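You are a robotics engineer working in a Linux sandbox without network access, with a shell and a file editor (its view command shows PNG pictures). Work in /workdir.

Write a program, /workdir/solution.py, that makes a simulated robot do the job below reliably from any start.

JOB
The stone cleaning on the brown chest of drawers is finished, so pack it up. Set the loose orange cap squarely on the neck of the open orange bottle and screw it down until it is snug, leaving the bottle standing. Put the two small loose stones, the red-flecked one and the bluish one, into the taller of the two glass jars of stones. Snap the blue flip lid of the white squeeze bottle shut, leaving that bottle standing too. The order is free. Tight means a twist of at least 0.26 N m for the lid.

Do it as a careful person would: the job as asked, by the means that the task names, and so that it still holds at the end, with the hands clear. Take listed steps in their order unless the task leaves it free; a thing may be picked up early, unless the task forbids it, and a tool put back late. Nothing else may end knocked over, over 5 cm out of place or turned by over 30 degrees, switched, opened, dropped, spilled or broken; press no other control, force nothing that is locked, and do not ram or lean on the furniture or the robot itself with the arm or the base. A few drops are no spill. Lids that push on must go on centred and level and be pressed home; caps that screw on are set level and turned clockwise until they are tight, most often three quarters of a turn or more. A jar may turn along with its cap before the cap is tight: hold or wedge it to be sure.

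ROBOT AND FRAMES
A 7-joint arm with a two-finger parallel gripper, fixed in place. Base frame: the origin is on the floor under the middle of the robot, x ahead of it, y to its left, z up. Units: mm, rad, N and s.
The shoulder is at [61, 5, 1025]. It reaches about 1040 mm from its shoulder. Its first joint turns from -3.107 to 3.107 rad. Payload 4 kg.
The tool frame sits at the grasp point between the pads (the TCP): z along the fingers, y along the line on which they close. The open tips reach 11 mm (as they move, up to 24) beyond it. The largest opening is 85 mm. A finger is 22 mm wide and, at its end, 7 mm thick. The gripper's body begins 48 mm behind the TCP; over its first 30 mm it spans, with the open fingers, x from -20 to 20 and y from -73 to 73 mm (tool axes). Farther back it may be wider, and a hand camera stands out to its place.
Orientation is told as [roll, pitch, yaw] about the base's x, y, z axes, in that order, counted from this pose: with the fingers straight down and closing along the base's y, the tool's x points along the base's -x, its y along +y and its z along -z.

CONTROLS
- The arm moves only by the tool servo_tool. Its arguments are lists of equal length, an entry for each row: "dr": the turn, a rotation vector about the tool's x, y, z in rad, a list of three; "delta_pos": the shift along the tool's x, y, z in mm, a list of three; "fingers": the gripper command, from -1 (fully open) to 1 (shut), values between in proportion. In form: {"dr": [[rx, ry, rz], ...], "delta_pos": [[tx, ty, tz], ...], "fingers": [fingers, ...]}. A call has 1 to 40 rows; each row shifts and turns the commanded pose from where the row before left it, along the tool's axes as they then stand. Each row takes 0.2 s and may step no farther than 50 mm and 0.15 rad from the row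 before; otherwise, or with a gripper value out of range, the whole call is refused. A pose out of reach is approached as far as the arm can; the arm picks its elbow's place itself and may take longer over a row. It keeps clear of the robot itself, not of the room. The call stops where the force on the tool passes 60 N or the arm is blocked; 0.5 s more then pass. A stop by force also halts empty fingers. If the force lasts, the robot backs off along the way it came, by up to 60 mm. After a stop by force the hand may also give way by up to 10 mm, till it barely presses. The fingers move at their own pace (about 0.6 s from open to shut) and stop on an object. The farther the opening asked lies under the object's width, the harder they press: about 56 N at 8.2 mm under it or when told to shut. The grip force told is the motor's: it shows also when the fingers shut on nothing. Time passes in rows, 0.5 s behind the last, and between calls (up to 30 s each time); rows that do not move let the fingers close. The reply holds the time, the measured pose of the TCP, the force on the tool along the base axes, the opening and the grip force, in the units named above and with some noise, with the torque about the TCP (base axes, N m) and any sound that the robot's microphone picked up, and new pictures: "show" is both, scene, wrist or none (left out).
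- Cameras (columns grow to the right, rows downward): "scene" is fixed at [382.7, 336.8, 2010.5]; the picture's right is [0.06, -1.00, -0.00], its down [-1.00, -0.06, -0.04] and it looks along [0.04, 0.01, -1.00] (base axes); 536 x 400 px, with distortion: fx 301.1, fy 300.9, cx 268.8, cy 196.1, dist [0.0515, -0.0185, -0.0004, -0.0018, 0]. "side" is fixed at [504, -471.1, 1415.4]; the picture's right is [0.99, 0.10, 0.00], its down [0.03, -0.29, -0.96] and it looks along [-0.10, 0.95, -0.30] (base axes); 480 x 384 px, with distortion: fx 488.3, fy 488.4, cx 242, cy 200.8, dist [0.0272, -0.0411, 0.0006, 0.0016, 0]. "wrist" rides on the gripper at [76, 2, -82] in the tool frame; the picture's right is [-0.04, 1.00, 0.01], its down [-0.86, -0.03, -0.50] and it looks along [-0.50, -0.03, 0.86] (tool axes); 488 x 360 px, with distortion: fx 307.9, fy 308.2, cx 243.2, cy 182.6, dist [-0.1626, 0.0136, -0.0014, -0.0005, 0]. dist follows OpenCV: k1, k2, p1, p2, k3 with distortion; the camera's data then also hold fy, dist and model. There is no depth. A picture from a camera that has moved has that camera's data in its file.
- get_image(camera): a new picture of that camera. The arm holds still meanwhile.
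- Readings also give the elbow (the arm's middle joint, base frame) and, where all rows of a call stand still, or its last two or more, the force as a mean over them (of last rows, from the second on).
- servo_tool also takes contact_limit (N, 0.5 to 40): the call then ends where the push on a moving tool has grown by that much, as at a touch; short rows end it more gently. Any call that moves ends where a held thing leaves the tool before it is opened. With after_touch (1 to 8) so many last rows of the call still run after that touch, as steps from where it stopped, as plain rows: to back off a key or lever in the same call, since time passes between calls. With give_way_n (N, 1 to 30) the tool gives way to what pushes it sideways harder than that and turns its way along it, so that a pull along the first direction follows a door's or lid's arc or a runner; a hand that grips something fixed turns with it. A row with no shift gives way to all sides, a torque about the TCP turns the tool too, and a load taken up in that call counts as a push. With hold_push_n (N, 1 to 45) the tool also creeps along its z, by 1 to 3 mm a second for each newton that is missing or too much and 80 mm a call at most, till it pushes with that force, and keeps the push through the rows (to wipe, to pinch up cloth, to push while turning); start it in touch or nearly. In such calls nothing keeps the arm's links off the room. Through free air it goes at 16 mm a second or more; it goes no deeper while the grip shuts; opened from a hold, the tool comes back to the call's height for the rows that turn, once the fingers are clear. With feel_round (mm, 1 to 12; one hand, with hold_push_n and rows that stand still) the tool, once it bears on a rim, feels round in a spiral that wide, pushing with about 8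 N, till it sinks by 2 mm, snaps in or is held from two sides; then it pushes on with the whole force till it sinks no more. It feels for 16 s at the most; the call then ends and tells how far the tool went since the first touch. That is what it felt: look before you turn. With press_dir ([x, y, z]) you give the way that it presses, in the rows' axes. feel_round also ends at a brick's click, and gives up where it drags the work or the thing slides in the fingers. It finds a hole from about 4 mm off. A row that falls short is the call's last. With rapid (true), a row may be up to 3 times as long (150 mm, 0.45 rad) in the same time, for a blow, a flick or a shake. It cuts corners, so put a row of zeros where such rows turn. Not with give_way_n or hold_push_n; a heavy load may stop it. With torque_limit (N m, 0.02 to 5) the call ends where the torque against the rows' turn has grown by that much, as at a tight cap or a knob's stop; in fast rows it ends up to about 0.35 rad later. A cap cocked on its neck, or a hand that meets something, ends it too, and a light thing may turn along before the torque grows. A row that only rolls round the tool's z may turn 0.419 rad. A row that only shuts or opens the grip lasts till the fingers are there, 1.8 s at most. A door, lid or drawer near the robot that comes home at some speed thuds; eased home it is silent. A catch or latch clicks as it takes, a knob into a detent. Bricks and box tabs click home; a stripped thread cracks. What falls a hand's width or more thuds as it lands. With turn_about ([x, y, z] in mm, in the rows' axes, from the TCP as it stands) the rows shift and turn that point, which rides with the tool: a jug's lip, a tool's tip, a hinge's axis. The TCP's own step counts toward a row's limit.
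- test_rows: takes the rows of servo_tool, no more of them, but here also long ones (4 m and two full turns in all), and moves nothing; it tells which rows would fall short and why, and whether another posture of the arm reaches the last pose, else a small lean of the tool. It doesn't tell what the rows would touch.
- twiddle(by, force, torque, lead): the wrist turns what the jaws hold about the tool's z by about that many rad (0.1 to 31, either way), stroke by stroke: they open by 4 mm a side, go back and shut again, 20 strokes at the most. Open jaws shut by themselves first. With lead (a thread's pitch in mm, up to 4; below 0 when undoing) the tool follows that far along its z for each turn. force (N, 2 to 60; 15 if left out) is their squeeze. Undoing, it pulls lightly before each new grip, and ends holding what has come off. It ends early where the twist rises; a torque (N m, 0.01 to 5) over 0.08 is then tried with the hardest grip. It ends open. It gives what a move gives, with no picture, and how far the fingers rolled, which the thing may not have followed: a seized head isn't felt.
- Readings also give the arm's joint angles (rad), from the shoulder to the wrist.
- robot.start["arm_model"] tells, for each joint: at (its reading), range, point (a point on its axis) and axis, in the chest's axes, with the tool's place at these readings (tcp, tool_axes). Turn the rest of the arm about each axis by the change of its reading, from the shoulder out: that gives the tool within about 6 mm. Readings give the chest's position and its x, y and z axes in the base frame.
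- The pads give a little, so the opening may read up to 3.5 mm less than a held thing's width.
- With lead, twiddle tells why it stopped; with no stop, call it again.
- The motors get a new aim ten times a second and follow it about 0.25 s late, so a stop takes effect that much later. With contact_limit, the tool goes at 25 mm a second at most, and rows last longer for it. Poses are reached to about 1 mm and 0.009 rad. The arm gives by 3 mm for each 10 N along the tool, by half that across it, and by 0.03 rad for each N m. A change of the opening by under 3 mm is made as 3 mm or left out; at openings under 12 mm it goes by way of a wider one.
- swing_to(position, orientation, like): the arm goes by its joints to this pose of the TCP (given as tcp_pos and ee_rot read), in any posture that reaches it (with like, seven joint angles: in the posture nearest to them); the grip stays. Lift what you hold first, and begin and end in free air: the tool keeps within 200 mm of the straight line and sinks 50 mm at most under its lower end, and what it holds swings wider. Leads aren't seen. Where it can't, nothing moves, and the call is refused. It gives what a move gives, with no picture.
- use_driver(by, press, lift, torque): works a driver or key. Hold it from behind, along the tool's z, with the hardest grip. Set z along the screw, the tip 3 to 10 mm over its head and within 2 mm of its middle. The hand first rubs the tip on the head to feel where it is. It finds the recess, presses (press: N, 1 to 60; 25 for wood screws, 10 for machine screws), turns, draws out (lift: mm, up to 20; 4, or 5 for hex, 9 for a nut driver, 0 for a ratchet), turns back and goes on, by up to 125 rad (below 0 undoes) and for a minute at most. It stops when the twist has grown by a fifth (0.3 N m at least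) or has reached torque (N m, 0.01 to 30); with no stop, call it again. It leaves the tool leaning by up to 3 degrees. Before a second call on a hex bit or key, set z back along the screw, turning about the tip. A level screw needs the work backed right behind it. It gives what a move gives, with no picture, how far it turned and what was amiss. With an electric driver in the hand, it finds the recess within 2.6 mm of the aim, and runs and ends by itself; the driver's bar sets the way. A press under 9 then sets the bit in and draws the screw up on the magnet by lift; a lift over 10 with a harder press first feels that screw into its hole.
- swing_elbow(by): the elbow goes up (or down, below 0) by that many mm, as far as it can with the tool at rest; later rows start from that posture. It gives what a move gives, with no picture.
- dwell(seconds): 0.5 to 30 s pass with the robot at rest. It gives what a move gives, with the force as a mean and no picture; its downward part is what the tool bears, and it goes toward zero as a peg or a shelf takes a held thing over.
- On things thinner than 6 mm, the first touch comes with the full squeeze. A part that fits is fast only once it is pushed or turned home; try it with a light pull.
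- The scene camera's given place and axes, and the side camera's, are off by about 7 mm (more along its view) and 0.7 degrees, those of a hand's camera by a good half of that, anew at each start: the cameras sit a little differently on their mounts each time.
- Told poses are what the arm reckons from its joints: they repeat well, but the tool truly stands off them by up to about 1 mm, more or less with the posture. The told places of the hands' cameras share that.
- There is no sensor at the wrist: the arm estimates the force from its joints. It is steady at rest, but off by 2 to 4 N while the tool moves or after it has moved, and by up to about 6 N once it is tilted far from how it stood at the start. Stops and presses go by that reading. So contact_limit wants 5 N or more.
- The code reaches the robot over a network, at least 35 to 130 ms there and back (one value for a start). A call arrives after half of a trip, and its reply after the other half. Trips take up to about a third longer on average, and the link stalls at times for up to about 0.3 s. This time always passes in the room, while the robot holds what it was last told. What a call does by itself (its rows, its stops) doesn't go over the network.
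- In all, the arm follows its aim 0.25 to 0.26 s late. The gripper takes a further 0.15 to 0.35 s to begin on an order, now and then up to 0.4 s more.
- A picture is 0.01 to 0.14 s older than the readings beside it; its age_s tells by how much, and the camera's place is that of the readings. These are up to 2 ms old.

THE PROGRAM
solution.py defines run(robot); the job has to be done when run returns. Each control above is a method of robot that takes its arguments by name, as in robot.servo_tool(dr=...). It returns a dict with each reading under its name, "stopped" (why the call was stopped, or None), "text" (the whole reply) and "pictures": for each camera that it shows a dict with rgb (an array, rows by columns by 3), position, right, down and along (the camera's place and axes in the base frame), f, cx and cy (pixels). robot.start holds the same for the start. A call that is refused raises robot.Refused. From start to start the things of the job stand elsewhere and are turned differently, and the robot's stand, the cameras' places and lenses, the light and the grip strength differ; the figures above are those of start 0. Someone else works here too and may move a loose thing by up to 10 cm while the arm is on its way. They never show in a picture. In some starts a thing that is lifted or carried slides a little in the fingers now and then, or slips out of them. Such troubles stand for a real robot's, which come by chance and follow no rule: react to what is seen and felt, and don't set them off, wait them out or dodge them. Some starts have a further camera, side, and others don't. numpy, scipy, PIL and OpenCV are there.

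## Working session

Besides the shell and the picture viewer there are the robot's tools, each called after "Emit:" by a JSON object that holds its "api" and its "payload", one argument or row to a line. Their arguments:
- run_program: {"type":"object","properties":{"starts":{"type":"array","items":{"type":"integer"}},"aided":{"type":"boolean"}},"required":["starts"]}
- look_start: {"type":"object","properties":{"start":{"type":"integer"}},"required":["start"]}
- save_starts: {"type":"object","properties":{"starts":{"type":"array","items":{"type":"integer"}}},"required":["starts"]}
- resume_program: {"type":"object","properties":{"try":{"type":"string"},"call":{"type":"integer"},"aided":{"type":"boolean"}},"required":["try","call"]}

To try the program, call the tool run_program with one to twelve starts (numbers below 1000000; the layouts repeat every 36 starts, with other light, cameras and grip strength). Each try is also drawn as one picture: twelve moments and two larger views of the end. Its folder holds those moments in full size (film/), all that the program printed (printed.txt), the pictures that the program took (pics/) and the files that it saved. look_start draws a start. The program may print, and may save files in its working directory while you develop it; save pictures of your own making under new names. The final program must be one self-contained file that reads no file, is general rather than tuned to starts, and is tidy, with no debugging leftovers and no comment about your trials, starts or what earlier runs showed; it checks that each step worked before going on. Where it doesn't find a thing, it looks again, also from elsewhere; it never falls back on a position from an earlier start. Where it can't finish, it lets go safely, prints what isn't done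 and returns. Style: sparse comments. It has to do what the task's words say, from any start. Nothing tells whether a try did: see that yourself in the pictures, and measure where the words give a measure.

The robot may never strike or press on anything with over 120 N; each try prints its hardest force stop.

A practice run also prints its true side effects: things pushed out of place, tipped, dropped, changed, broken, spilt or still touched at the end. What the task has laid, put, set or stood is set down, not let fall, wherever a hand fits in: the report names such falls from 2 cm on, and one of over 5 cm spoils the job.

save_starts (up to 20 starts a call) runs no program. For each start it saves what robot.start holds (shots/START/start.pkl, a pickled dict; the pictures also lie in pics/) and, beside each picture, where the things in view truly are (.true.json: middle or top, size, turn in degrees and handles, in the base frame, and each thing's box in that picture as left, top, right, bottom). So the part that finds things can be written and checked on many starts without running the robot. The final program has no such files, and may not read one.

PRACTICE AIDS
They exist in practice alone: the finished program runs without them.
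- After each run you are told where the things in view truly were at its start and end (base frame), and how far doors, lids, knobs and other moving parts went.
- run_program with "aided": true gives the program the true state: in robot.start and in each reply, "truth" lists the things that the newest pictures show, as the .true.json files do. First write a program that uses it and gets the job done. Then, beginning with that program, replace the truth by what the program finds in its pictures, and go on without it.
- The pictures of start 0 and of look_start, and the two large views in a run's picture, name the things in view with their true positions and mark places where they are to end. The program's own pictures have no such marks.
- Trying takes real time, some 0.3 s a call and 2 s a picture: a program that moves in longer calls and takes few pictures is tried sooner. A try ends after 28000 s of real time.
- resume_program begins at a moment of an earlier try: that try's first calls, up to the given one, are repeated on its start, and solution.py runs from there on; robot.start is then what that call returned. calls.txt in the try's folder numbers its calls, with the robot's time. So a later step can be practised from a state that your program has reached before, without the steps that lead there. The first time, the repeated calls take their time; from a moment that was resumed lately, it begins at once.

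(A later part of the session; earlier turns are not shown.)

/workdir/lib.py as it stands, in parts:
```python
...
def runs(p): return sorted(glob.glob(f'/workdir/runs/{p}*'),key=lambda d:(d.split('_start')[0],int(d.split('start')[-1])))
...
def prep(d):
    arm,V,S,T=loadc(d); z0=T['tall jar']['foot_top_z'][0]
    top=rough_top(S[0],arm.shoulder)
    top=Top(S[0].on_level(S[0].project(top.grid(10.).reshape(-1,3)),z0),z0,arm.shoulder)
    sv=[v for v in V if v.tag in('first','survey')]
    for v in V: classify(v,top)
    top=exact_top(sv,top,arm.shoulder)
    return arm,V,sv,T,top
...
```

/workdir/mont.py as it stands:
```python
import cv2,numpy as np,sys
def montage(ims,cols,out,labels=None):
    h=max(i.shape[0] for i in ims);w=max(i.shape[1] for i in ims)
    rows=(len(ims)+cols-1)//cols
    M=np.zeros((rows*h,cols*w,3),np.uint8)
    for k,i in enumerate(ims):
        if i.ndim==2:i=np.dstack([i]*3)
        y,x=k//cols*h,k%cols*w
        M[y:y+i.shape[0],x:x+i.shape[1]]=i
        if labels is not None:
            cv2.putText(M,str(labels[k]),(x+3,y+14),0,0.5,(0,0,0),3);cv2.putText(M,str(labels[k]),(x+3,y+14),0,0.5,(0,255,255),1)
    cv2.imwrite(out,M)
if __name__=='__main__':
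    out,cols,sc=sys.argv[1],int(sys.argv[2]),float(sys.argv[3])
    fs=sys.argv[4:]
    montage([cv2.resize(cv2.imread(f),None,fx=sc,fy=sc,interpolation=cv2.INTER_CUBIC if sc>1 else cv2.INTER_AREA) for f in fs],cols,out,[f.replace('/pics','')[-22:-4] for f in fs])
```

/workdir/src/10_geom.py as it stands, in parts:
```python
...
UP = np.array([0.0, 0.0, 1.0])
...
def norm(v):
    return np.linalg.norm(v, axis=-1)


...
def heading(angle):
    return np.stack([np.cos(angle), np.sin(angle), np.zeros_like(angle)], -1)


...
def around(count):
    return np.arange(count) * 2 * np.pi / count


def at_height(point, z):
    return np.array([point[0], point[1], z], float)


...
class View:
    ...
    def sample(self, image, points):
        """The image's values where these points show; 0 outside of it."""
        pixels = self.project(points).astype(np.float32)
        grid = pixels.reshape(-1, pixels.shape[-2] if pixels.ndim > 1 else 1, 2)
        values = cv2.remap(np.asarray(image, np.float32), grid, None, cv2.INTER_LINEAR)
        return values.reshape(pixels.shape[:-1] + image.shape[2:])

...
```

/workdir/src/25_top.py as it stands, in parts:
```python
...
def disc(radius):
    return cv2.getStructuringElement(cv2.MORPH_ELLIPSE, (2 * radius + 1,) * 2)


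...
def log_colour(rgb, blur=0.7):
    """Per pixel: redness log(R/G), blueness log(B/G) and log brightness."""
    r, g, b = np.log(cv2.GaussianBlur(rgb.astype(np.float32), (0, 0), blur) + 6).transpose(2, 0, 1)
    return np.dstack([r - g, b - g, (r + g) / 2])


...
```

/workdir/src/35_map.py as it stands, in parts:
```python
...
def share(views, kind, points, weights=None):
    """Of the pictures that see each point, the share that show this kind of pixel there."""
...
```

Emit:
{"api": "run_program", "payload": {
  "starts": [0,5,6,9,10,12,14,17,38,40,49,51],
  "aided": true
}}

```text
start 0: the program ran to its end; ended at 118 s after 61 calls; force stops 0; side effects: none; picture: runs/011_start0/film.png
truly, at the start (base frame, mm): cleaner bottle middle [368.0, 316.0, 975.0], turned 84.0 degrees; jasper stone middle [155.0, 325.0, 856.0], turned -39.0 degrees; tall jar middle [324.0, 510.0, 968.0], turned -94.0 degrees; sodalite stone middle [259.0, 379.0, 855.0], turned 137.0 degrees; cream cleanser flip lid middle [767.0, 477.0, 1056.0], turned to 142.6 degrees (shut 0.0, open 150.0)
truly, at the end (base frame, mm): cleaner bottle middle [368.0, 316.0, 975.0], turned 84.0 degrees; jasper stone middle [155.0, 325.0, 856.0], turned -39.0 degrees; tall jar middle [324.0, 510.0, 968.0], turned -94.0 degrees; sodalite stone middle [259.0, 379.0, 855.0], turned 137.0 degrees; cream cleanser flip lid middle [767.0, 477.0, 1056.0], turned to 142.6 degrees (shut 0.0, open 150.0); cream cleanser middle [729.0, 475.0, 945.0], turned -86.0 degrees; field stone middle [618.0, 533.0, 952.0], turned -157.0 degrees; field stone middle [619.0, 531.0, 922.0], turned -24.0 degrees; short jar middle [618.0, 530.0, 934.0], turned -45.0 degrees; field stone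 middle [619.0, 528.0, 893.0], turned 155.0 degrees; field stone middle [617.0, 529.0, 863.0], turned -19.0 degrees; lid middle [557.0, 360.0, 857.0], turned -92.0 degrees; baseball glove middle [915.0, 548.0, 928.0], turned -86.0 degrees; model car middle [716.0, 644.0, 860.0], turned -86.0 degrees; mounted sketch middle [438.0, 651.0, 1011.0], turned 8.0 degrees; field stone middle [323.0, 512.0, 1011.0], turned 28.0 degrees
truly, parts that move: cream cleanser flip lid turns from 0 (shut) to 150 (open) degrees: 142.6 at the start, 142.6 to 142.6 on the way, 142.6 at the end

start 5: the program ran to its end; ended at 135 s after 65 calls; force stops 0; side effects: none; picture: runs/011_start5/film.png
truly, at the start (base frame, mm): cleaner bottle middle [393.0, 326.0, 879.0], turned -41.0 degrees; jasper stone middle [361.0, 476.0, 771.0], turned -147.0 degrees; tall jar middle [524.0, 361.0, 873.0], turned 167.0 degrees; sodalite stone middle [516.0, 499.0, 770.0], turned 59.0 degrees; cream cleanser flip lid middle [436.0, -46.0, 953.0], turned to 141.0 degrees (shut 0.0, open 150.0); cream cleanser middle [440.0, -12.0, 852.0], turned 174.0 degrees; field stone middle [478.0, 123.0, 858.0], turned 82.0 degrees; field stone middle [476.0, 124.0, 831.0], turned -145.0 degrees; short jar middle [476.0, 125.0, 842.0], turned -166.0 degrees; field stone middle [474.0, 125.0, 805.0], turned 34.0 degrees; baseball glove middle [476.0, -189.0, 837.0], turned 174.0 degrees; lid middle [340.0, 142.0, 772.0], turned 170.0 degrees; field stone middle [476.0, 126.0, 778.0], turned -140.0 degrees
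truly, at the end (base frame, mm): cleaner bottle middle [393.0, 326.0, 879.0], turned -41.0 degrees; jasper stone middle [361.0, 476.0, 771.0], turned -147.0 degrees; tall jar middle [524.0, 361.0, 873.0], turned 167.0 degrees; sodalite stone middle [516.0, 499.0, 770.0], turned 59.0 degrees; cream cleanser flip lid middle [436.0, -46.0, 953.0], turned to 141.0 degrees (shut 0.0, open 150.0); cream cleanser middle [440.0, -12.0, 852.0], turned 174.0 degrees; field stone middle [478.0, 123.0, 858.0], turned 82.0 degrees; field stone middle [476.0, 124.0, 831.0], turned -145.0 degrees; short jar middle [476.0, 125.0, 842.0], turned -166.0 degrees; field stone middle [474.0, 125.0, 805.0], turned 34.0 degrees; field stone middle [476.0, 126.0, 778.0], turned -140.0 degrees; baseball glove middle [476.0, -189.0, 837.0], turned 174.0 degrees; lid middle [340.0, 142.0, 772.0], turned 170.0 degrees; model car middle [592.0, -28.0, 772.0], turned 174.0 degrees; mounted sketch middle [649.0, 258.0, 899.0], turned -87.0 degrees; field stone middle [526.0, 362.0, 912.0], turned -71.0 degrees
truly, parts that move: cream cleanser flip lid turns from 0 (shut) to 150 (open) degrees: 141 at the start, 141 to 141 on the way, 141 at the end; piano key c eight slides from 0 (shut) to 10 (open) mm: -0 at the start, -0 to -0 on the way, -0 at the end

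start 6: the program ran to its end; ended at 108 s after 61 calls; force stops 0; side effects: none; picture: runs/011_start6/film.png
truly, at the start (base frame, mm): cleaner bottle middle [498.0, 279.0, 881.0], turned -125.0 degrees; jasper stone middle [370.0, 329.0, 773.0], turned 179.0 degrees; tall jar middle [401.0, 460.0, 875.0], turned -96.0 degrees; sodalite stone middle [259.0, 413.0, 773.0], turned 125.0 degrees; cream cleanser flip lid middle [802.0, 388.0, 995.0], turned to 102.6 degrees (shut 0.0, open 150.0)
truly, at the end (base frame, mm): cleaner bottle middle [498.0, 279.0, 881.0], turned -125.0 degrees; jasper stone middle [370.0, 329.0, 773.0], turned 179.0 degrees; tall jar middle [401.0, 460.0, 875.0], turned -96.0 degrees; sodalite stone middle [259.0, 413.0, 773.0], turned 125.0 degrees; cream cleanser flip lid middle [802.0, 388.0, 995.0], turned to 102.6 degrees (shut 0.0, open 150.0); cream cleanser middle [774.0, 388.0, 869.0], turned -91.0 degrees; field stone middle [607.0, 416.0, 860.0], turned 151.0 degrees; field stone middle [606.0, 415.0, 833.0], turned -76.0 degrees; short jar middle [604.0, 415.0, 844.0], turned -98.0 degrees; field stone middle [603.0, 413.0, 807.0], turned 102.0 degrees; mounted sketch middle [554.0, 562.0, 917.0], turned 0.0 degrees; lid middle [624.0, 302.0, 774.0], turned -87.0 degrees; field stone middle [603.0, 415.0, 780.0], turned -71.0 degrees; baseball glove middle [947.0, 439.0, 836.0], turned -91.0 degrees; model car middle [780.0, 541.0, 777.0], turned -91.0 degrees; field stone middle [400.0, 461.0, 913.0], turned 26.0 degrees
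truly, parts that move: cream cleanser flip lid turns from 0 (shut) to 150 (open) degrees: 102.6 at the start, 102.6 to 102.6 on the way, 102.6 at the end

start 9: the program ran to its end; ended at 132 s after 66 calls; force stops 0; side effects: none; picture: runs/011_start9/film.png
truly, at the start (base frame, mm): cleaner bottle middle [309.0, 334.0, 885.0], turned -26.0 degrees; jasper stone middle [375.0, 216.0, 777.0], turned -155.0 degrees; tall jar middle [458.0, 313.0, 879.0], turned 168.0 degrees; sodalite stone middle [423.0, 418.0, 777.0], turned 80.0 degrees; cream cleanser flip lid middle [416.0, -66.0, 991.0], turned to 103.9 degrees (shut 0.0, open 150.0); field stone middle [459.0, 315.0, 917.0], turned -70.0 degrees; field stone middle [455.0, 311.0, 890.0], turned -35.0 degrees; field stone middle [460.0, 313.0, 864.0], turned -122.0 degrees; field stone middle [453.0, 314.0, 837.0], turned 176.0 degrees; field stone middle [425.0, 99.0, 864.0], turned 12.0 degrees; field stone middle [457.0, 312.0, 811.0], turned 164.0 degrees
truly, at the end (base frame, mm): cleaner bottle middle [309.0, 334.0, 885.0], turned -26.0 degrees; jasper stone middle [375.0, 216.0, 777.0], turned -155.0 degrees; tall jar middle [458.0, 313.0, 879.0], turned 168.0 degrees; sodalite stone middle [423.0, 418.0, 777.0], turned 80.0 degrees; cream cleanser flip lid middle [416.0, -66.0, 991.0], turned to 103.9 degrees (shut 0.0, open 150.0); cream cleanser middle [417.0, -38.0, 869.0], turned 179.0 degrees; field stone middle [425.0, 99.0, 864.0], turned 12.0 degrees; field stone middle [425.0, 100.0, 837.0], turned 145.0 degrees; short jar middle [426.0, 101.0, 848.0], turned 124.0 degrees; mounted sketch middle [587.0, 160.0, 914.0], turned -90.0 degrees; field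 stone middle [426.0, 103.0, 811.0], turned -36.0 degrees; baseball glove middle [467.0, -209.0, 844.0], turned 179.0 degrees; field stone middle [427.0, 101.0, 784.0], turned 150.0 degrees; model car middle [568.0, -41.0, 778.0], turned 179.0 degrees; field stone middle [459.0, 315.0, 917.0], turned -70.0 degrees; lid middle [309.0, 109.0, 779.0], turned 174.0 degrees
truly, parts that move: cream cleanser flip lid turns from 0 (shut) to 150 (open) degrees: 103.9 at the start, 103.9 to 103.9 on the way, 103.9 at the end

start 10: the program ran to its end; ended at 109 s after 62 calls; force stops 0; side effects: none; picture: runs/011_start10/film.png
truly, at the start (base frame, mm): cleaner bottle middle [538.0, 326.0, 866.0], turned -20.0 degrees; jasper stone middle [409.0, 260.0, 760.0], turned -60.0 degrees; tall jar middle [467.0, 433.0, 860.0], turned -103.0 degrees; sodalite stone middle [412.0, 311.0, 759.0], turned -153.0 degrees; cream cleanser flip lid middle [817.0, 364.0, 965.0], turned to 110.0 degrees (shut 0.0, open 150.0); wooden urn middle [207.0, 339.0, 840.0], turned -53.0 degrees; field stone middle [466.0, 434.0, 898.0], turned 19.0 degrees; field stone middle [469.0, 430.0, 872.0], turned 55.0 degrees; sock rabbit middle [323.0, 501.0, 872.0], turned -24.0 degrees; field stone middle [467.0, 435.0, 845.0], turned -32.0 degrees
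truly, at the end (base frame, mm): cleaner bottle middle [538.0, 326.0, 866.0], turned -20.0 degrees; jasper stone middle [409.0, 260.0, 760.0], turned -60.0 degrees; tall jar middle [467.0, 433.0, 860.0], turned -103.0 degrees; sodalite stone middle [412.0, 311.0, 759.0], turned -153.0 degrees; cream cleanser flip lid middle [817.0, 364.0, 965.0], turned to 110.0 degrees (shut 0.0, open 150.0); cream cleanser middle [788.0, 366.0, 848.0], turned -93.0 degrees; field stone middle [698.0, 402.0, 846.0], turned 174.0 degrees; field stone middle [698.0, 400.0, 819.0], turned -53.0 degrees; short jar middle [697.0, 400.0, 830.0], turned -75.0 degrees; field stone middle [697.0, 398.0, 793.0], turned 125.0 degrees; lid middle [730.0, 292.0, 761.0], turned -97.0 degrees; field stone middle [696.0, 400.0, 766.0], turned -48.0 degrees; baseball glove middle [961.0, 410.0, 826.0], turned -93.0 degrees; model car middle [799.0, 516.0, 763.0], turned -93.0 degrees; field stone middle [466.0, 434.0, 898.0], turned 19.0 degrees; field stone middle [469.0, 430.0, 872.0], turned 55.0 degrees
truly, parts that move: cream cleanser flip lid turns from 0 (shut) to 150 (open) degrees: 110 at the start, 110 to 110 on the way, 110 at the end; piano key c eight slides from 0 (shut) to 9 (open) mm: -0 at the start, -0 to -0 on the way, -0 at the end

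start 12: the program ran to its end; ended at 119 s after 60 calls; force stops 0; side effects: none; picture: runs/011_start12/film.png
truly, at the start (base frame, mm): cleaner bottle middle [505.0, 375.0, 883.0], turned -86.0 degrees; jasper stone middle [364.0, 362.0, 774.0], turned -128.0 degrees; tall jar middle [342.0, 522.0, 877.0], turned -100.0 degrees; sodalite stone middle [423.0, 435.0, 774.0], turned 48.0 degrees; cream cleanser flip lid middle [764.0, 491.0, 980.0], turned to 148.3 degrees (shut 0.0, open 150.0)
truly, at the end (base frame, mm): cleaner bottle middle [505.0, 375.0, 883.0], turned -86.0 degrees; jasper stone middle [364.0, 362.0, 774.0], turned -128.0 degrees; tall jar middle [342.0, 522.0, 877.0], turned -100.0 degrees; sodalite stone middle [423.0, 435.0, 774.0], turned 48.0 degrees; cream cleanser flip lid middle [764.0, 491.0, 980.0], turned to 148.3 degrees (shut 0.0, open 150.0); cream cleanser middle [724.0, 488.0, 867.0], turned -85.0 degrees; field stone middle [578.0, 491.0, 862.0], turned 131.0 degrees; field stone middle [576.0, 490.0, 835.0], turned -95.0 degrees; short jar middle [575.0, 490.0, 846.0], turned -117.0 degrees; field stone middle [574.0, 489.0, 808.0], turned 83.0 degrees; lid middle [666.0, 404.0, 776.0], turned -86.0 degrees; field stone middle [574.0, 491.0, 781.0], turned -91.0 degrees; mounted sketch middle [474.0, 640.0, 917.0], turned 7.0 degrees; baseball glove middle [891.0, 558.0, 841.0], turned -85.0 degrees; model car middle [711.0, 641.0, 776.0], turned -85.0 degrees; field stone middle [340.0, 523.0, 915.0], turned 22.0 degrees
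truly, parts that move: cream cleanser flip lid turns from 0 (shut) to 150 (open) degrees: 148.3 at the start, 148.3 to 148.3 on the way, 148.3 at the end; piano key c eight slides from 0 (shut) to 10 (open) mm: -0 at the start, -0 to -0 on the way, -0 at the end; piano key a sharp seven slides from 0 (shut) to 10 (open) mm: -0 at the start, -0 to -0 on the way, -0 at the end

start 14: the program ran to its end; ended at 111 s after 61 calls; force stops 0; side effects: none; picture: runs/011_start14/film.png
truly, at the start (base frame, mm): cleaner bottle middle [562.0, 262.0, 858.0], turned -111.0 degrees; jasper stone middle [375.0, 260.0, 752.0], turned 127.0 degrees; tall jar middle [479.0, 423.0, 852.0], turned -88.0 degrees; sodalite stone middle [413.0, 306.0, 752.0], turned 121.0 degrees; cream cleanser flip lid middle [863.0, 330.0, 957.0], turned to 133.0 degrees (shut 0.0, open 150.0); wooden urn middle [279.0, 392.0, 833.0], turned -77.0 degrees; field stone middle [477.0, 424.0, 890.0], turned 34.0 degrees; field stone middle [481.0, 421.0, 863.0], turned 69.0 degrees; sock rabbit middle [290.0, 515.0, 853.0], turned 20.0 degrees; field stone middle [478.0, 426.0, 837.0], turned -18.0 degrees; field stone middle [479.0, 418.0, 811.0], turned -80.0 degrees
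truly, at the end (base frame, mm): cleaner bottle middle [562.0, 262.0, 858.0], turned -111.0 degrees; jasper stone middle [375.0, 260.0, 752.0], turned 127.0 degrees; tall jar middle [479.0, 423.0, 852.0], turned -88.0 degrees; sodalite stone middle [413.0, 306.0, 752.0], turned 121.0 degrees; cream cleanser flip lid middle [863.0, 330.0, 957.0], turned to 133.0 degrees (shut 0.0, open 150.0); cream cleanser middle [827.0, 334.0, 843.0], turned -96.0 degrees; field stone middle [677.0, 351.0, 837.0], turned 105.0 degrees; field stone middle [675.0, 350.0, 811.0], turned -122.0 degrees; short jar middle [675.0, 351.0, 821.0], turned -144.0 degrees; field stone middle [673.0, 351.0, 785.0], turned 56.0 degrees; lid middle [730.0, 268.0, 753.0], turned -97.0 degrees; field stone middle [674.0, 353.0, 759.0], turned -117.0 degrees; baseball glove middle [1000.0, 370.0, 812.0], turned -96.0 degrees; model car middle [845.0, 482.0, 757.0], turned -96.0 degrees; field stone middle [477.0, 424.0, 890.0], turned 34.0 degrees; mounted sketch middle [584.0, 540.0, 886.0], turned -13.0 degrees
truly, parts that move: cream cleanser flip lid turns from 0 (shut) to 150 (open) degrees: 133 at the start, 133 to 133 on the way, 133 at the end; piano key c eight slides from 0 (shut) to 9 (open) mm: -0 at the start, -0 to -0 on the way, -0 at the end; piano key a sharp seven slides from 0 (shut) to 9 (open) mm: -0 at the start, -0 to -0 on the way, -0 at the end; piano key b seven slides from 0 (shut) to 9 (open) mm: -0 at the start, -0 to -0 on the way, -0 at the end; piano key g sharp seven slides from 0 (shut) to 9 (open) mm: -0 at the start, -0 to -0 on the way, -0 at the end

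start 17: the program ran to its end; ended at 114 s after 60 calls; force stops 0; side effects: none; picture: runs/011_start17/film.png
truly, at the start (base frame, mm): cleaner bottle middle [272.0, -502.0, 892.0], turned 107.0 degrees; jasper stone middle [260.0, -413.0, 783.0], turned -144.0 degrees; tall jar middle [418.0, -416.0, 886.0], turned 171.0 degrees; sodalite stone middle [261.0, -143.0, 783.0], turned -60.0 degrees; cream cleanser flip lid middle [351.0, -792.0, 994.0], turned to 110.0 degrees (shut 0.0, open 150.0); field stone middle [419.0, -415.0, 925.0], turned -68.0 degrees; field stone middle [415.0, -418.0, 898.0], turned -32.0 degrees; field stone middle [421.0, -416.0, 871.0], turned -119.0 degrees; sock rabbit middle [487.0, -167.0, 899.0], turned -74.0 degrees; wooden urn middle [365.0, -171.0, 869.0], turned 175.0 degrees; field stone middle [413.0, -416.0, 844.0], turned 179.0 degrees; field stone middle [417.0, -417.0, 817.0], turned 167.0 degrees; field stone middle [419.0, -417.0, 790.0], turned 33.0 degrees
truly, at the end (base frame, mm): cleaner bottle middle [272.0, -502.0, 892.0], turned 107.0 degrees; jasper stone middle [260.0, -413.0, 783.0], turned -144.0 degrees; tall jar middle [418.0, -416.0, 886.0], turned 171.0 degrees; sodalite stone middle [261.0, -143.0, 783.0], turned -60.0 degrees; cream cleanser flip lid middle [351.0, -792.0, 994.0], turned to 110.0 degrees (shut 0.0, open 150.0); cream cleanser middle [353.0, -762.0, 874.0], turned 177.0 degrees; field stone middle [418.0, -572.0, 871.0], turned 19.0 degrees; field stone middle [417.0, -570.0, 844.0], turned 152.0 degrees; short jar middle [418.0, -569.0, 855.0], turned 131.0 degrees; lid middle [261.0, -700.0, 784.0], turned 175.0 degrees; field stone middle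 [418.0, -567.0, 817.0], turned -29.0 degrees; field stone middle [419.0, -569.0, 790.0], turned 157.0 degrees; baseball glove middle [398.0, -938.0, 847.0], turned 177.0 degrees; mounted sketch middle [559.0, -555.0, 919.0], turned -88.0 degrees; model car middle [506.0, -772.0, 788.0], turned 177.0 degrees; field stone middle [419.0, -415.0, 925.0], turned -68.0 degrees
truly, parts that move: cream cleanser flip lid turns from 0 (shut) to 150 (open) degrees: 110 at the start, 110 to 110 on the way, 110 at the end; piano key a sharp seven slides from 0 (shut) to 10 (open) mm: -0 at the start, -0 to -0 on the way, -0 at the end; piano key c eight slides from 0 (shut) to 10 (open) mm: -0 at the start, -0 to -0 on the way, -0 at the end; piano key g sharp seven slides from 0 (shut) to 10 (open) mm: -0 at the start, -0 to -0 on the way, -0 at the end; piano key b seven slides from 0 (shut) to 10 (open) mm: -0 at the start, -0 to -0 on the way, -0 at the end; piano key f sharp seven slides from 0 (shut) to 10 (open) mm: -0 at the start, -0 to -0 on the way, -0 at the end; piano key a seven slides from 0 (shut) to 10 (open) mm: -0 at the start, -0 to -0 on the way, -0 at the end

start 38: the program ran to its end; ended at 142 s after 63 calls; force stops 0; side effects: none; picture: runs/011_start38/film.png
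truly, at the start (base frame, mm): cleaner bottle middle [533.0, 107.0, 987.0], turned -146.0 degrees; jasper stone middle [708.0, 152.0, 865.0], turned 38.0 degrees; tall jar middle [703.0, 55.0, 980.0], turned 143.0 degrees; sodalite stone middle [607.0, 188.0, 865.0], turned -70.0 degrees; cream cleanser flip lid middle [380.0, -248.0, 1088.0], turned to 119.1 degrees (shut 0.0, open 150.0); field stone middle [530.0, -173.0, 963.0], turned 57.0 degrees; field stone middle [706.0, 56.0, 1023.0], turned -95.0 degrees; field stone middle [699.0, 54.0, 993.0], turned -60.0 degrees; field stone middle [529.0, -172.0, 933.0], turned -170.0 degrees; short jar middle [529.0, -171.0, 945.0], turned 169.0 degrees; lid middle [433.0, -6.0, 867.0], turned 137.0 degrees; field stone middle [706.0, 53.0, 963.0], turned -147.0 degrees; field stone middle [527.0, -169.0, 903.0], turned 9.0 degrees; field stone middle [698.0, 58.0, 933.0], turned 152.0 degrees; cream cleanser middle [402.0, -222.0, 962.0], turned 139.0 degrees; field stone middle [529.0, -169.0, 873.0], turned -165.0 degrees
truly, at the end (base frame, mm): cleaner bottle middle [533.0, 107.0, 987.0], turned -146.0 degrees; jasper stone middle [708.0, 152.0, 865.0], turned 38.0 degrees; tall jar middle [703.0, 55.0, 980.0], turned 143.0 degrees; sodalite stone middle [607.0, 188.0, 865.0], turned -70.0 degrees; cream cleanser flip lid middle [380.0, -248.0, 1088.0], turned to 119.1 degrees (shut 0.0, open 150.0); cream cleanser middle [402.0, -222.0, 962.0], turned 139.0 degrees; field stone middle [530.0, -173.0, 963.0], turned 57.0 degrees; field stone middle [529.0, -172.0, 933.0], turned -170.0 degrees; short jar middle [529.0, -171.0, 945.0], turned 169.0 degrees; field stone middle [527.0, -169.0, 903.0],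 turned 9.0 degrees; field stone middle [529.0, -169.0, 873.0], turned -165.0 degrees; baseball glove middle [323.0, -408.0, 936.0], turned 139.0 degrees; model car middle [532.0, -334.0, 867.0], turned 139.0 degrees; lid middle [433.0, -6.0, 867.0], turned 137.0 degrees; mounted sketch middle [739.0, -159.0, 1012.0], turned -137.0 degrees; field stone middle [706.0, 56.0, 1023.0], turned -95.0 degrees
truly, parts that move: cream cleanser flip lid turns from 0 (shut) to 150 (open) degrees: 119.1 at the start, 119.1 to 119.1 on the way, 119.1 at the end

start 40: the program ran to its end; ended at 120 s after 62 calls; force stops 0; side effects: none; picture: runs/011_start40/film.png
truly, at the start (base frame, mm): cleaner bottle middle [387.0, 639.0, 995.0], turned 158.0 degrees; jasper stone middle [421.0, 458.0, 873.0], turned 108.0 degrees; tall jar middle [534.0, 467.0, 988.0], turned -167.0 degrees; sodalite stone middle [507.0, 573.0, 873.0], turned -5.0 degrees; cream cleanser flip lid middle [454.0, 56.0, 1096.0], turned to 145.3 degrees (shut 0.0, open 150.0); cream cleanser middle [457.0, 99.0, 974.0], turned 176.0 degrees; field stone middle [514.0, 287.0, 971.0], turned 82.0 degrees; baseball glove middle [505.0, -98.0, 947.0], turned 176.0 degrees; field stone middle [512.0, 287.0, 941.0], turned -145.0 degrees; short jar middle [511.0, 288.0, 953.0], turned -166.0 degrees; model car middle [628.0, 87.0, 874.0], turned 176.0 degrees; field stone middle [509.0, 289.0, 911.0], turned 34.0 degrees; field stone middle [511.0, 290.0, 881.0], turned -140.0 degrees; lid middle [397.0, 293.0, 875.0], turned 173.0 degrees; mounted sketch middle [703.0, 328.0, 1032.0], turned -93.0 degrees; field stone middle [535.0, 469.0, 1031.0], turned -45.0 degrees
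truly, at the end (base frame, mm): cleaner bottle middle [387.0, 639.0, 995.0], turned 158.0 degrees; jasper stone middle [421.0, 458.0, 873.0], turned 108.0 degrees; tall jar middle [534.0, 467.0, 988.0], turned -167.0 degrees; sodalite stone middle [507.0, 573.0, 873.0], turned -5.0 degrees; cream cleanser flip lid middle [454.0, 56.0, 1096.0], turned to 145.3 degrees (shut 0.0, open 150.0); cream cleanser middle [457.0, 99.0, 974.0], turned 176.0 degrees; field stone middle [514.0, 287.0, 971.0], turned 82.0 degrees; field stone middle [512.0, 287.0, 941.0], turned -145.0 degrees; short jar middle [511.0, 288.0, 953.0], turned -166.0 degrees; field stone middle [509.0, 289.0, 911.0], turned 34.0 degrees; baseball glove middle [505.0, -98.0, 947.0], turned 176.0 degrees; field stone middle [511.0, 290.0, 881.0], turned -140.0 degrees; lid middle [397.0, 293.0, 875.0], turned 173.0 degrees; model car middle [628.0, 87.0, 874.0], turned 176.0 degrees; mounted sketch middle [703.0, 328.0, 1032.0], turned -93.0 degrees; field stone middle [535.0, 469.0, 1031.0], turned -45.0 degrees
truly, parts that move: cream cleanser flip lid turns from 0 (shut) to 150 (open) degrees: 145.3 at the start, 145.3 to 145.3 on the way, 145.3 at the end

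start 49: the program ran to its end; ended at 134 s after 68 calls; force stops 0; side effects: none; picture: runs/011_start49/film.png
truly, at the start (base frame, mm): cleaner bottle middle [314.0, -204.0, 870.0], turned 19.0 degrees; jasper stone middle [346.0, 55.0, 763.0], turned -86.0 degrees; tall jar middle [465.0, -63.0, 864.0], turned -178.0 degrees; sodalite stone middle [573.0, 12.0, 762.0], turned -159.0 degrees; cream cleanser flip lid middle [421.0, -466.0, 956.0], turned to 113.1 degrees (shut 0.0, open 150.0); field stone middle [465.0, -332.0, 849.0], turned 15.0 degrees; cream cleanser middle [421.0, -437.0, 846.0], turned -179.0 degrees; field stone middle [466.0, -62.0, 902.0], turned -57.0 degrees; field stone middle [464.0, -330.0, 822.0], turned 148.0 degrees
truly, at the end (base frame, mm): cleaner bottle middle [314.0, -204.0, 870.0], turned 19.0 degrees; jasper stone middle [346.0, 55.0, 763.0], turned -86.0 degrees; tall jar middle [465.0, -63.0, 864.0], turned -178.0 degrees; sodalite stone middle [573.0, 12.0, 762.0], turned -159.0 degrees; cream cleanser flip lid middle [421.0, -466.0, 956.0], turned to 113.1 degrees (shut 0.0, open 150.0); cream cleanser middle [421.0, -437.0, 846.0], turned -179.0 degrees; field stone middle [465.0, -332.0, 849.0], turned 15.0 degrees; field stone middle [464.0, -330.0, 822.0], turned 148.0 degrees; short jar middle [466.0, -329.0, 833.0], turned 127.0 degrees; field stone middle [465.0, -327.0, 796.0], turned -33.0 degrees; lid middle [373.0, -351.0, 764.0], turned 177.0 degrees; field stone middle [467.0, -329.0, 769.0], turned 153.0 degrees; baseball glove middle [477.0, -607.0, 827.0], turned -179.0 degrees; model car middle [573.0, -437.0, 766.0], turned -179.0 degrees; mounted sketch middle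 [592.0, -220.0, 889.0], turned -78.0 degrees; field stone middle [466.0, -62.0, 902.0], turned -57.0 degrees
truly, parts that move: cream cleanser flip lid turns from 0 (shut) to 150 (open) degrees: 113.1 at the start, 113.1 to 113.1 on the way, 113.1 at the end

start 51: the program ran to its end; ended at 134 s after 63 calls; force stops 0; side effects: none; picture: runs/011_start51/film.png
truly, at the start (base frame, mm): cleaner bottle middle [423.0, -36.0, 1007.0], turned -13.0 degrees; jasper stone middle [387.0, 79.0, 885.0], turned -64.0 degrees; tall jar middle [584.0, 137.0, 1000.0], turned 168.0 degrees; sodalite stone middle [771.0, 204.0, 884.0], turned -164.0 degrees; cream cleanser flip lid middle [500.0, -304.0, 1102.0], turned to 124.3 degrees (shut 0.0, open 150.0); field stone middle [566.0, -83.0, 983.0], turned 29.0 degrees; field stone middle [566.0, -81.0, 953.0], turned 162.0 degrees; short jar middle [567.0, -80.0, 965.0], turned 141.0 degrees; lid middle [463.0, -135.0, 886.0], turned 173.0 degrees; field stone middle [566.0, -78.0, 923.0], turned -19.0 degrees; field stone middle [586.0, 139.0, 1044.0], turned -70.0 degrees; field stone middle [580.0, 134.0, 1013.0], turned -35.0 degrees; cream cleanser middle [502.0, -268.0, 979.0], turned 176.0 degrees; field stone middle [568.0, -79.0, 893.0], turned 167.0 degrees; field stone middle [587.0, 137.0, 983.0], turned -122.0 degrees; field stone middle [578.0, 138.0, 953.0], turned 176.0 degrees
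truly, at the end (base frame, mm): cleaner bottle middle [423.0, -36.0, 1007.0], turned -13.0 degrees; jasper stone middle [387.0, 79.0, 885.0], turned -64.0 degrees; tall jar middle [584.0, 137.0, 1000.0], turned 168.0 degrees; sodalite stone middle [771.0, 204.0, 884.0], turned -164.0 degrees; cream cleanser flip lid middle [500.0, -304.0, 1102.0], turned to 124.3 degrees (shut 0.0, open 150.0); cream cleanser middle [502.0, -268.0, 979.0], turned 176.0 degrees; field stone middle [566.0, -83.0, 983.0], turned 29.0 degrees; baseball glove middle [550.0, -466.0, 961.0], turned 176.0 degrees; field stone middle [566.0, -81.0, 953.0], turned 162.0 degrees; short jar middle [567.0, -80.0, 965.0], turned 141.0 degrees; lid middle [463.0, -135.0, 886.0], turned 173.0 degrees; field stone middle [566.0, -78.0, 923.0], turned -19.0 degrees; model car middle [675.0, -280.0, 886.0], turned 176.0 degrees; field stone middle [568.0, -79.0, 893.0], turned 167.0 degrees; mounted sketch middle [737.0, -14.0, 1031.0], turned -100.0 degrees
truly, parts that move: cream cleanser flip lid turns from 0 (shut) to 150 (open) degrees: 124.3 at the start, 124.3 to 124.3 on the way, 124.3 at the end
```

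```bash
cd /workdir && for d in $(ls -dt runs/* | head -12); do echo $d; cat $d/out.txt | sed 's/array//g; s/  */ /g; s/\.,/,/g' | cut -c1-130 | grep -v -e '^tall' -e '^cream'; done
```

```text
runs/011_start49
4 z err 3.75 2.302287078
11 -1.5 7.184289144 77.2
cleaner bottle [([ 54, 80, 188.]), ([ 6, 6, 188.]), ([-73, -72, 188.]), ([ 13, -32, 188.])]
runs/011_start5
4 z err 2.75 2.423097487
11 0.5 7.214399509 76.4
cleaner bottle [([-80, 45, 193.]), ([-15, -60, 195.]), ([ 42, -80, 194.]), ([ 12, 13, 195.])]
runs/011_start12
4 z err -2.5 2.45675476
11 -0.5 7.204866544 71.3
cleaner bottle [([-75, 47, 195.]), ([-64, -58, 195.]), ([ 36, -85, 193.]), ([ 12, 9, 194.])]
runs/011_start17
4 z err 2.5 2.489776757
11 -0.25 7.480850422 60.6
cleaner bottle [([ 71, 53, 186.]), ([-37, 77, 186.]), ([-90, -14, 185.]), ([ 7, -20, 186.])]
runs/011_start38
4 z err 1.25 2.600506237
11 0.75 7.443577495 84.3
cleaner bottle [([-43, 77, 190.]), ([-60, -20, 190.]), ([ -5, -88, 189.]), ([ 18, 4, 190.])]
runs/011_start0
4 z err -1.0 2.5870162
11 0.5 7.431728556 70.8
cleaner bottle [([-83, 41, 189.]), ([-41, -57, 230.]), ([ 38, -54, 191.]), ([ 7, 13, 191.])]
runs/011_start10
4 z err -1.75 2.145188427
11 -0.5 6.788145121 60.8
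cleaner bottle [([-67, 52, 183.]), ([-67, -47, 183.]), ([ 24, -82, 183.]), ([ 13, 8, 182.])]
runs/011_start6
4 z err 2.75 2.317726833
11 0.75 7.160975615 61.8
cleaner bottle [([-70, 61, 192.]), ([-53, -44, 193.]), ([ 25, -84, 194.]), ([ 15, 13, 193.])]
runs/011_start9
4 z err 10.0 2.162734292
11 3.75 7.141364724 70.0
cleaner bottle [([-81, 26, 190.]), ([-28, -25, 228.]), ([ 52, -74, 188.]), ([ 9, 10, 189.])]
runs/011_start51
4 z err 5.5 2.399949438
11 2.5 7.368097143 66.7
cleaner bottle [([-17, 131, 110.]), ([ 18, 28, 149.]), ([-10, -34, 149.]), ([ 16, 18, 149.])]
runs/011_start40
4 z err -0.25 2.53239038
11 0.25 7.429355215 67.1
cleaner bottle [([-91, 15, 191.]), ([-41, -76, 191.]), ([ 62, -62, 192.]), ([ 6, -32, 193.])]
runs/011_start14
4 z err 0.75 2.077362538
11 0.5 7.223477121 62.2
cleaner bottle [([-61, 60, 184.]), ([-73, -40, 183.]), ([ 15, -84, 183.]), ([ 13, 7, 183.])]
```

```bash
cd /workdir && cat > src/40_find.py <<'E'
def peaks(score, grid, count, apart):
    """The best places of a map with their scores, this far from each other at least."""
    score, found = score.copy(), []
    for _ in range(count):
        best = np.unravel_index(np.argmax(score), score.shape)
        if score[best] <= 0:
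            break
        found.append((grid[best], score[best]))
        score[norm((grid - grid[best])[..., :2]) < apart] = 0
    return found


def search(score, guess, spread, rounds=14, count=300):
    """Maximise a score that takes rows of parameters, by drawing ever closer round the best rows."""
    random = np.random.default_rng(0)
    spread = np.asarray(spread, float)
    rows = guess + spread * random.uniform(-1, 1, (4 * count, len(spread)))
    for turn in range(rounds):
        scores = score(rows)
        best = rows[np.argsort(-scores)[:count // 12]]
        scatter = 0.6 * best.std(0) + 0.15 * spread * 0.65 ** turn
        rows = np.vstack([best, random.choice(best, count) + scatter * random.normal(size=(count, len(spread)))])
    return best[0], scores.max()


def ring_score(views, contrast, rows, gap):
    """How well level circles (x, y, z, radius) lie on an edge; `contrast` rates inside less outside."""
    spokes, total, seen = heading(around(40)), 0.0, 0.0
    for view in views:
        image = np.dstack([view.tint, view.usable])
        inner, outer = (view.sample(image, rows[:, None, :3] + spokes * (rows[:, 3, None, None] + side * gap))
                        for side in (-1, 1))
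        usable = inner[..., 3] * outer[..., 3] > 0.99
        total, seen = total + (contrast(inner[..., :3] - outer[..., :3]) * usable).sum(1), seen + usable.sum(1)
    return total / np.maximum(seen, 28 * min(len(views), 4))


def fit_ring(views, contrast, guess, spread, gaps=(2.5, 1.0)):
    for gap in gaps:
        guess, score = search(lambda rows: ring_score(views, contrast, rows, gap), guess, spread)
        spread = np.minimum(spread, gap)
    return guess, score


def greyer(step):
    return np.tanh((0.82 * step[..., 1] - 0.57 * step[..., 0]) / 0.2)


def brighter(step):
    return np.tanh(step[..., 2] / 0.35)


def hollow(step):
    return np.tanh((norm(step * [1, 0.6, 0.5]) - 0.7 * step[..., 2]) / 0.7)


def find_jars(views, top):
    """Columns of grey stones that stand in a grey ring of glass, as (x, y, top of the stones, radius)."""
    grid = top.grid(4.0, -40)
    spokes = heading(around(16))
    column = np.mean([share(views, "grey", grid + UP * h) for h in (20, 45, 70, 95)], 0)
    column = cv2.GaussianBlur(column, (0, 0), 3) - cv2.GaussianBlur(column, (0, 0), 12)
    jars = []
    for place, _ in peaks(column, grid, 6, 70):
        ring, score = fit_ring(views, greyer, [*place[:2], top.z + 4, 55], [12, 12, 0, 13], (3.0,))
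        jars.append((score, ring))
    jars = sorted(jars, key=lambda jar: -jar[0])
    print("#", [round(float(j[0]), 2) for j in jars])
    levels = np.arange(40, 240, 3.0)
    for _, ring in jars[:2]:
        solid = share(views, "grey", ring[:3] + spokes * 14 + UP * levels[:, None, None]).mean(1)
        ring[2] += levels[np.argmax(np.cumsum(solid - 0.8 * solid[:20].mean()))]
    return sorted([ring for score, ring in jars[:2] if score > 0.25], key=lambda ring: -ring[2])


def find_bottle(views, top):
    """The mouth above the tallest orange thing, as (x, y, z, radius)."""
    grid = top.grid(4.0, -10)
    column = np.mean([share(views, "orange", grid + UP * top.z * h) for h in (0.19, 0.22, 0.25, 0.27)], 0)
    mouths = []
    for place, filled in peaks(cv2.GaussianBlur(column, (0, 0), 3), grid, 3, 60):
        ring, score = fit_ring(views, hollow, [*place[:2], 1.31 * top.z, 17], [14, 14, 22, 3], (4.0, 2.0))
        mouths.append((score * filled, ring))
    print("#", [round(float(j[0]), 2) for j in mouths])
    score, ring = max(mouths, key=lambda mouth: mouth[0], default=(0, None))
    return ring if score > 0.12 else None


def find_lid(views, top):
    """The middle of a small blue thing at a bottle's height, above something white."""
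    grid = top.grid(6.0, -20)[:, :, None] + UP * np.arange(0.2, 0.31, 0.01)[:, None] * top.z
    blue = share(views, "blue", grid)
    blue = ndimage.gaussian_filter(blue, (1.5, 1.5, 1)) - ndimage.gaussian_filter(blue, (9, 9, 1))
    place, score = (peaks(blue, grid, 1, 0) + [(None, 0)])[0]
    print("#", [round(float(j[1]), 2) for j in peaks(blue, grid, 2, 80)])
    return place if score > 0.2 else None


def spot_features(view, grid, step):
    """For each place of a grid, the look of a stone-sized spot on it, and how far that is in view."""
    def mean(image, radius):
        kernel = disc(round(radius / step)).astype(np.float32)
        return cv2.filter2D(image, -1, kernel / kernel.sum())

    light = view.tint[..., 2]
    image = view.sample(np.dstack([view.tint, np.abs(light - cv2.GaussianBlur(light, (0, 0), 2)), view.usable]), grid)
    inside, near = mean(image, 11), mean(image, 4)
    offsets = np.round(heading(around(12))[:, :2] * 29 / step).astype(int)
    outside = np.median([np.roll(near, offset, (0, 1)) for offset in offsets], 0)
    return np.dstack([inside[..., :4], (inside - outside)[..., :4]]), mean(image[..., 4], 24) > 0.97


E
cat > t11.py <<'E'
from lib import *
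for d in runs('01'):
    arm,V,sv,T,top=prep(d); t=time.time()
    tc=lambda n: at_height(T[n]['centre'],T[n]['foot_top_z'][1])
    print=lambda *a: sys.stdout.write(' '.join(map(str,a))+' ')
    print(d[-7:])
    J=find_jars(sv,top)
    for j,n in zip(J,('tall jar','short jar')): print(j[:3]-tc(n),round(j[3]-T[n]['size'][1]/2,1))
    b=find_bottle(sv,top); print(None if b is None else (b[:3]-tc('cleaner bottle')))
    l=find_lid(sv,top); print(None if l is None else (l-T['cream cleanser flip lid']['pivot']).round())
    print('%.0fs\n'%(time.time()-t))
E
python3 t11.py | sed 's/  */ /g; s/, /,/g; s/0\.\([0-9]\)/.\1/g'
```

```text
_start1 # [.5,.42,.42,.22,.18,.18]
[ 0. -.2 -36. ] .5 [ 96.7 -104.5 -38. ] -5.6 # [.61,.42,.05]
[ .1 -.2 -15.2] # [.77,.11]
[-15. 2. -5.] 8s
 _start2 # [.46,.36,.29,.29,.23,.17]
[-304.4 -29.6 -88. ] -21.4 [ .8 -.5 -42. ] 2.0 # [.84,.18,.14]
[ -0. .4 -17.2] # [.8,.17]
[ 10. 12. -12.] 5s
 _start3 # [.5,.41,.4,.3,.07,.04]
[389.8 -13.9 -85. ] -13.4 [ .4 -.5 -36. ] 1.5 # [.7,.13,.34]
[ .3 -.2 -14.4] # [.76,.21]
[-15. -1. -11.] 7s
 _start4 # [.43,.42,.39,.23,.06,.05]
[ -23.5 -177.5 -103. ] -7.7 [ -58.7 -199.9 -48. ] -11.3 # [.57,.16,.34]
[ -.3 .1 -16. ] # [.79,.4]
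[ 2. 21. -8.] 6s
 _start7 # [.4,.4,.34,.32,.17,.1]
[ -1.8 -1. -37. ] 1.3 [ -.5 -.8 -36. ] .7 # [.51,.19,.06]
[ -.9 -.2 -13.6] # [.79,.11]
[ -1. 15. -14.] 7s
 _start8 # [.44,.41,.39,.25,.14,.11]
[381.9 -76.4 -97. ] -8.3 [ -.4 -.3 -41. ] 1.6 # [.64,.45,.18]
[ -0. -.6 -15.2] # [.79,.2]
[-13. 2. -13.] 8s
 start11 # [.42,.36,.35,.23,.13,.11]
[ .8 .5 -46. ] .0 [-108.3 -102.3 -25. ] -15.7 # [.59,.21,.25]
[ .3 .2 -15.9] # [.75,.1]
[ 9. 17. -11.] 8s
 start13 # [.49,.49,.41,.23,.14,.07]
[ .6 -267.2 -98. ] -6.6 [ -48.3 -116.5 -42. ] -13.4 # [.62,.3,.13]
[ -.2 -.4 -15. ] # [.77,.19]
[-2. 13. -9.] 6s
 start15 # [.41,.37,.29,.27,.25,.15]
[ .9 1.6 -39. ] .5 [ 1. .9 -44. ] .5 # [.81,.26,.27]
[ .5 1.5 -16.6] # [.79,.55]
[ 4. 19. -4.] 7s
 start16 # [.38,.36,.31,.18,.16,.09]
[ 258.2 -326.3 -79. ] -15.1 [ -1.3 .9 -39. ] 1.0 # [.62,.36,.11]
[ -1. .8 -16. ] # [.79,.17]
[-15. 13. -8.] 7s
 start18 # [.47,.43,.4,.28,.19,.06]
[ 199.7 3.2 -100. ] -6.3 [18.8 -24. -43. ] -3.2 # [.63,.21,.17]
[ .1 -.1 -14.5] # [.78,.1]
[-15. 3. -10.] 7s
 start19 # [.52,.45,.43,.4,.25,.14]
[ 61.9 247.6 -24. ] -41.0 [ -35. -178.7 -10. ] -18.6 # [.71,.25,.06]
[ -.2 .7 -16.9] # [.76,.5]
[ -2. 14. -14.] 4s
 _start0 # [.48,.42,.37,.35,.2,.19]
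[ -.1 -.4 -37. ] -.2 [ -.7 -.9 -43. ] .3 # [.57,.32,.19]
[ -.3 -.5 -17.7] # [.77,.25]
[-16. -4. -9.] 8s
 _start5 # [.45,.41,.38,.27,.26,.08]
[ 1.9 .1 -41. ] .6 [ -36.9 -151.2 -50. ] -6.7 # [.68,.39,.31]
[ .7 1. -15. ] # [.78,.12]
[ 0. 13. -9.] 8s
 _start6 # [.46,.39,.3,.2,.14,.14]
[ -.9 -1. -39. ] -.2 [ 0. .3 -43. ] 1.4 # [.66,.5,.32]
[ -.5 -.5 -14.5] # [.78,.29]
[-18. -2. -6.] 8s
 _start9 # [.38,.35,.31,.29,.26,.2]
[ -.1 -.3 -41. ] 1.1 [ -.4 -.2 -42. ] .9 # [.71,.42,.14]
[ .2 0. -13. ] # [.81,.12]
[-1. 17. -6.] 8s
 start10 # [.35,.32,.28,.24,.15,.11]
[ 2.2 .3 -40. ] .5 [ 1.3 .5 -39. ] .5 # [.62,.31,.05]
[ .2 -0. -15.3] # [.78,.26]
[-15. 4. -12.] 8s
 start12 # [.42,.34,.34,.26,.15,.07]
[ .2 -1.2 -43. ] -.7 [152. -3.5 1. ] -31.6 # [.61,.34,.08]
[ .4 -1.1 -16. ] # [.78,.22]
[-18. 1. -9.] 8s
 start14 # [.42,.38,.37,.25,.21,.19]
[ .1 -.1 -35. ] .2 [169.9 -19. -28. ] -.5 # [.65,.16,.22]
[ -.3 -.8 -14.3] # [.78,.14]
[-15. 0. -10.] 8s
 start17 # [.44,.39,.39,.31,.24,.19]
[ -.5 -.3 -44. ] .4 [ -66.4 -207. -21. ] -5.0 # [.63,.16,.13]
[ -.1 .7 -15.3] # [.77,.21]
[ 3. 17. -10.] 8s
 start38 # [.42,.36,.34,.26,.17,.14]
[-309.5 -287.8 -109. ] -17.0 [ .2 1.2 -39. ] .6 # [.75,.59,.11]
[ -.2 .3 -17.2] # [.79,.21]
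[ 13. 12. -12.] 8s
 start40 # [.33,.32,.31,.22,.08,.04]
[ 1.1 .3 -61. ] .5 [ -53.2 -204.8 -51. ] -6.6 # [.42,.27,.21]
[ .4 -.3 -24.6] # [.75,.22]
[ 5. 20. -17.] 8s
 start49 # [.44,.37,.32,.22,.22,.19]
[ -42.3 -388.1 -98. ] -13.6 [ 2.1 .3 -42. ] 1.5 # [.65,.39,.11]
[ 1. .1 -14.7] # [.77,.12]
[ 5. 17. -9.] 8s
 start51 # [.45,.42,.39,.29,.21,.06]
[ -84.2 -419.3 -111. ] -18.2 [ -.7 .6 -41. ] .9 # [.6,.41,.1]
[ -.6 .5 -16.2] # [.8,.08]
[ 2. 19. -13.] 8s
 
```

```bash
cd /workdir && cat > t12.py <<'E'
from lib import *
ims=[]
for d in runs('011')[::2]+runs('010_start7'):
    arm,V,sv,T,top=prep(d); t=T['tall jar']; c=at_height(t['centre'],top.z); H=t['size'][2]
    W=[v for v in V if v.tag=='tall jar']+sv
    z=np.arange(-10,270,1.)[::-1]; r=np.arange(25,75,.5)
    P=c+heading(around(40))*r[None,:,None,None]+UP*z[:,None,None,None]
    A=0;B=0;N=0
    for v in W:
        l=log_colour(v.rgb,.6)[...,2]; rid=np.tanh((l-cv2.GaussianBlur(l,(0,0),1.5))/.03)
        s=v.sample(np.dstack([rid*v.usable,np.clip(v.pale,0,.3)*v.usable,v.usable]),P).sum(2); A=A+s[...,0];B=B+s[...,1];N=N+s[...,2]
    B=B/N; B=np.roll(B,3,1)-np.roll(B,-3,1)
    for m in (A/N*500+128,B*3000+128):
        im=cv2.resize(np.dstack([np.clip(m,0,255).astype(np.uint8)]*3),None,fx=1.25,fy=2.5)
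        cv2.line(im,(0,int((269-H)*2.5)),(20,int((269-H)*2.5)),(0,0,255)); x=int((t['size'][1]/2-25)*2.5); cv2.line(im,(x,0),(x,10),(0,0,255)); ims.append(im)
    print(t['size'],top.z)
montage(ims,14,'v/a.png')
E
python3 t12.py
```

```text
[123.0, 119.0, 248.0] 844.0
[111.0, 108.0, 224.0] 763.0
[109.0, 107.0, 221.0] 749.0
[108.0, 106.0, 220.0] 742.0
[124.0, 121.0, 252.0] 854.0
[110.0, 107.0, 223.0] 752.0
[108.0, 105.0, 219.0] 746.0
```

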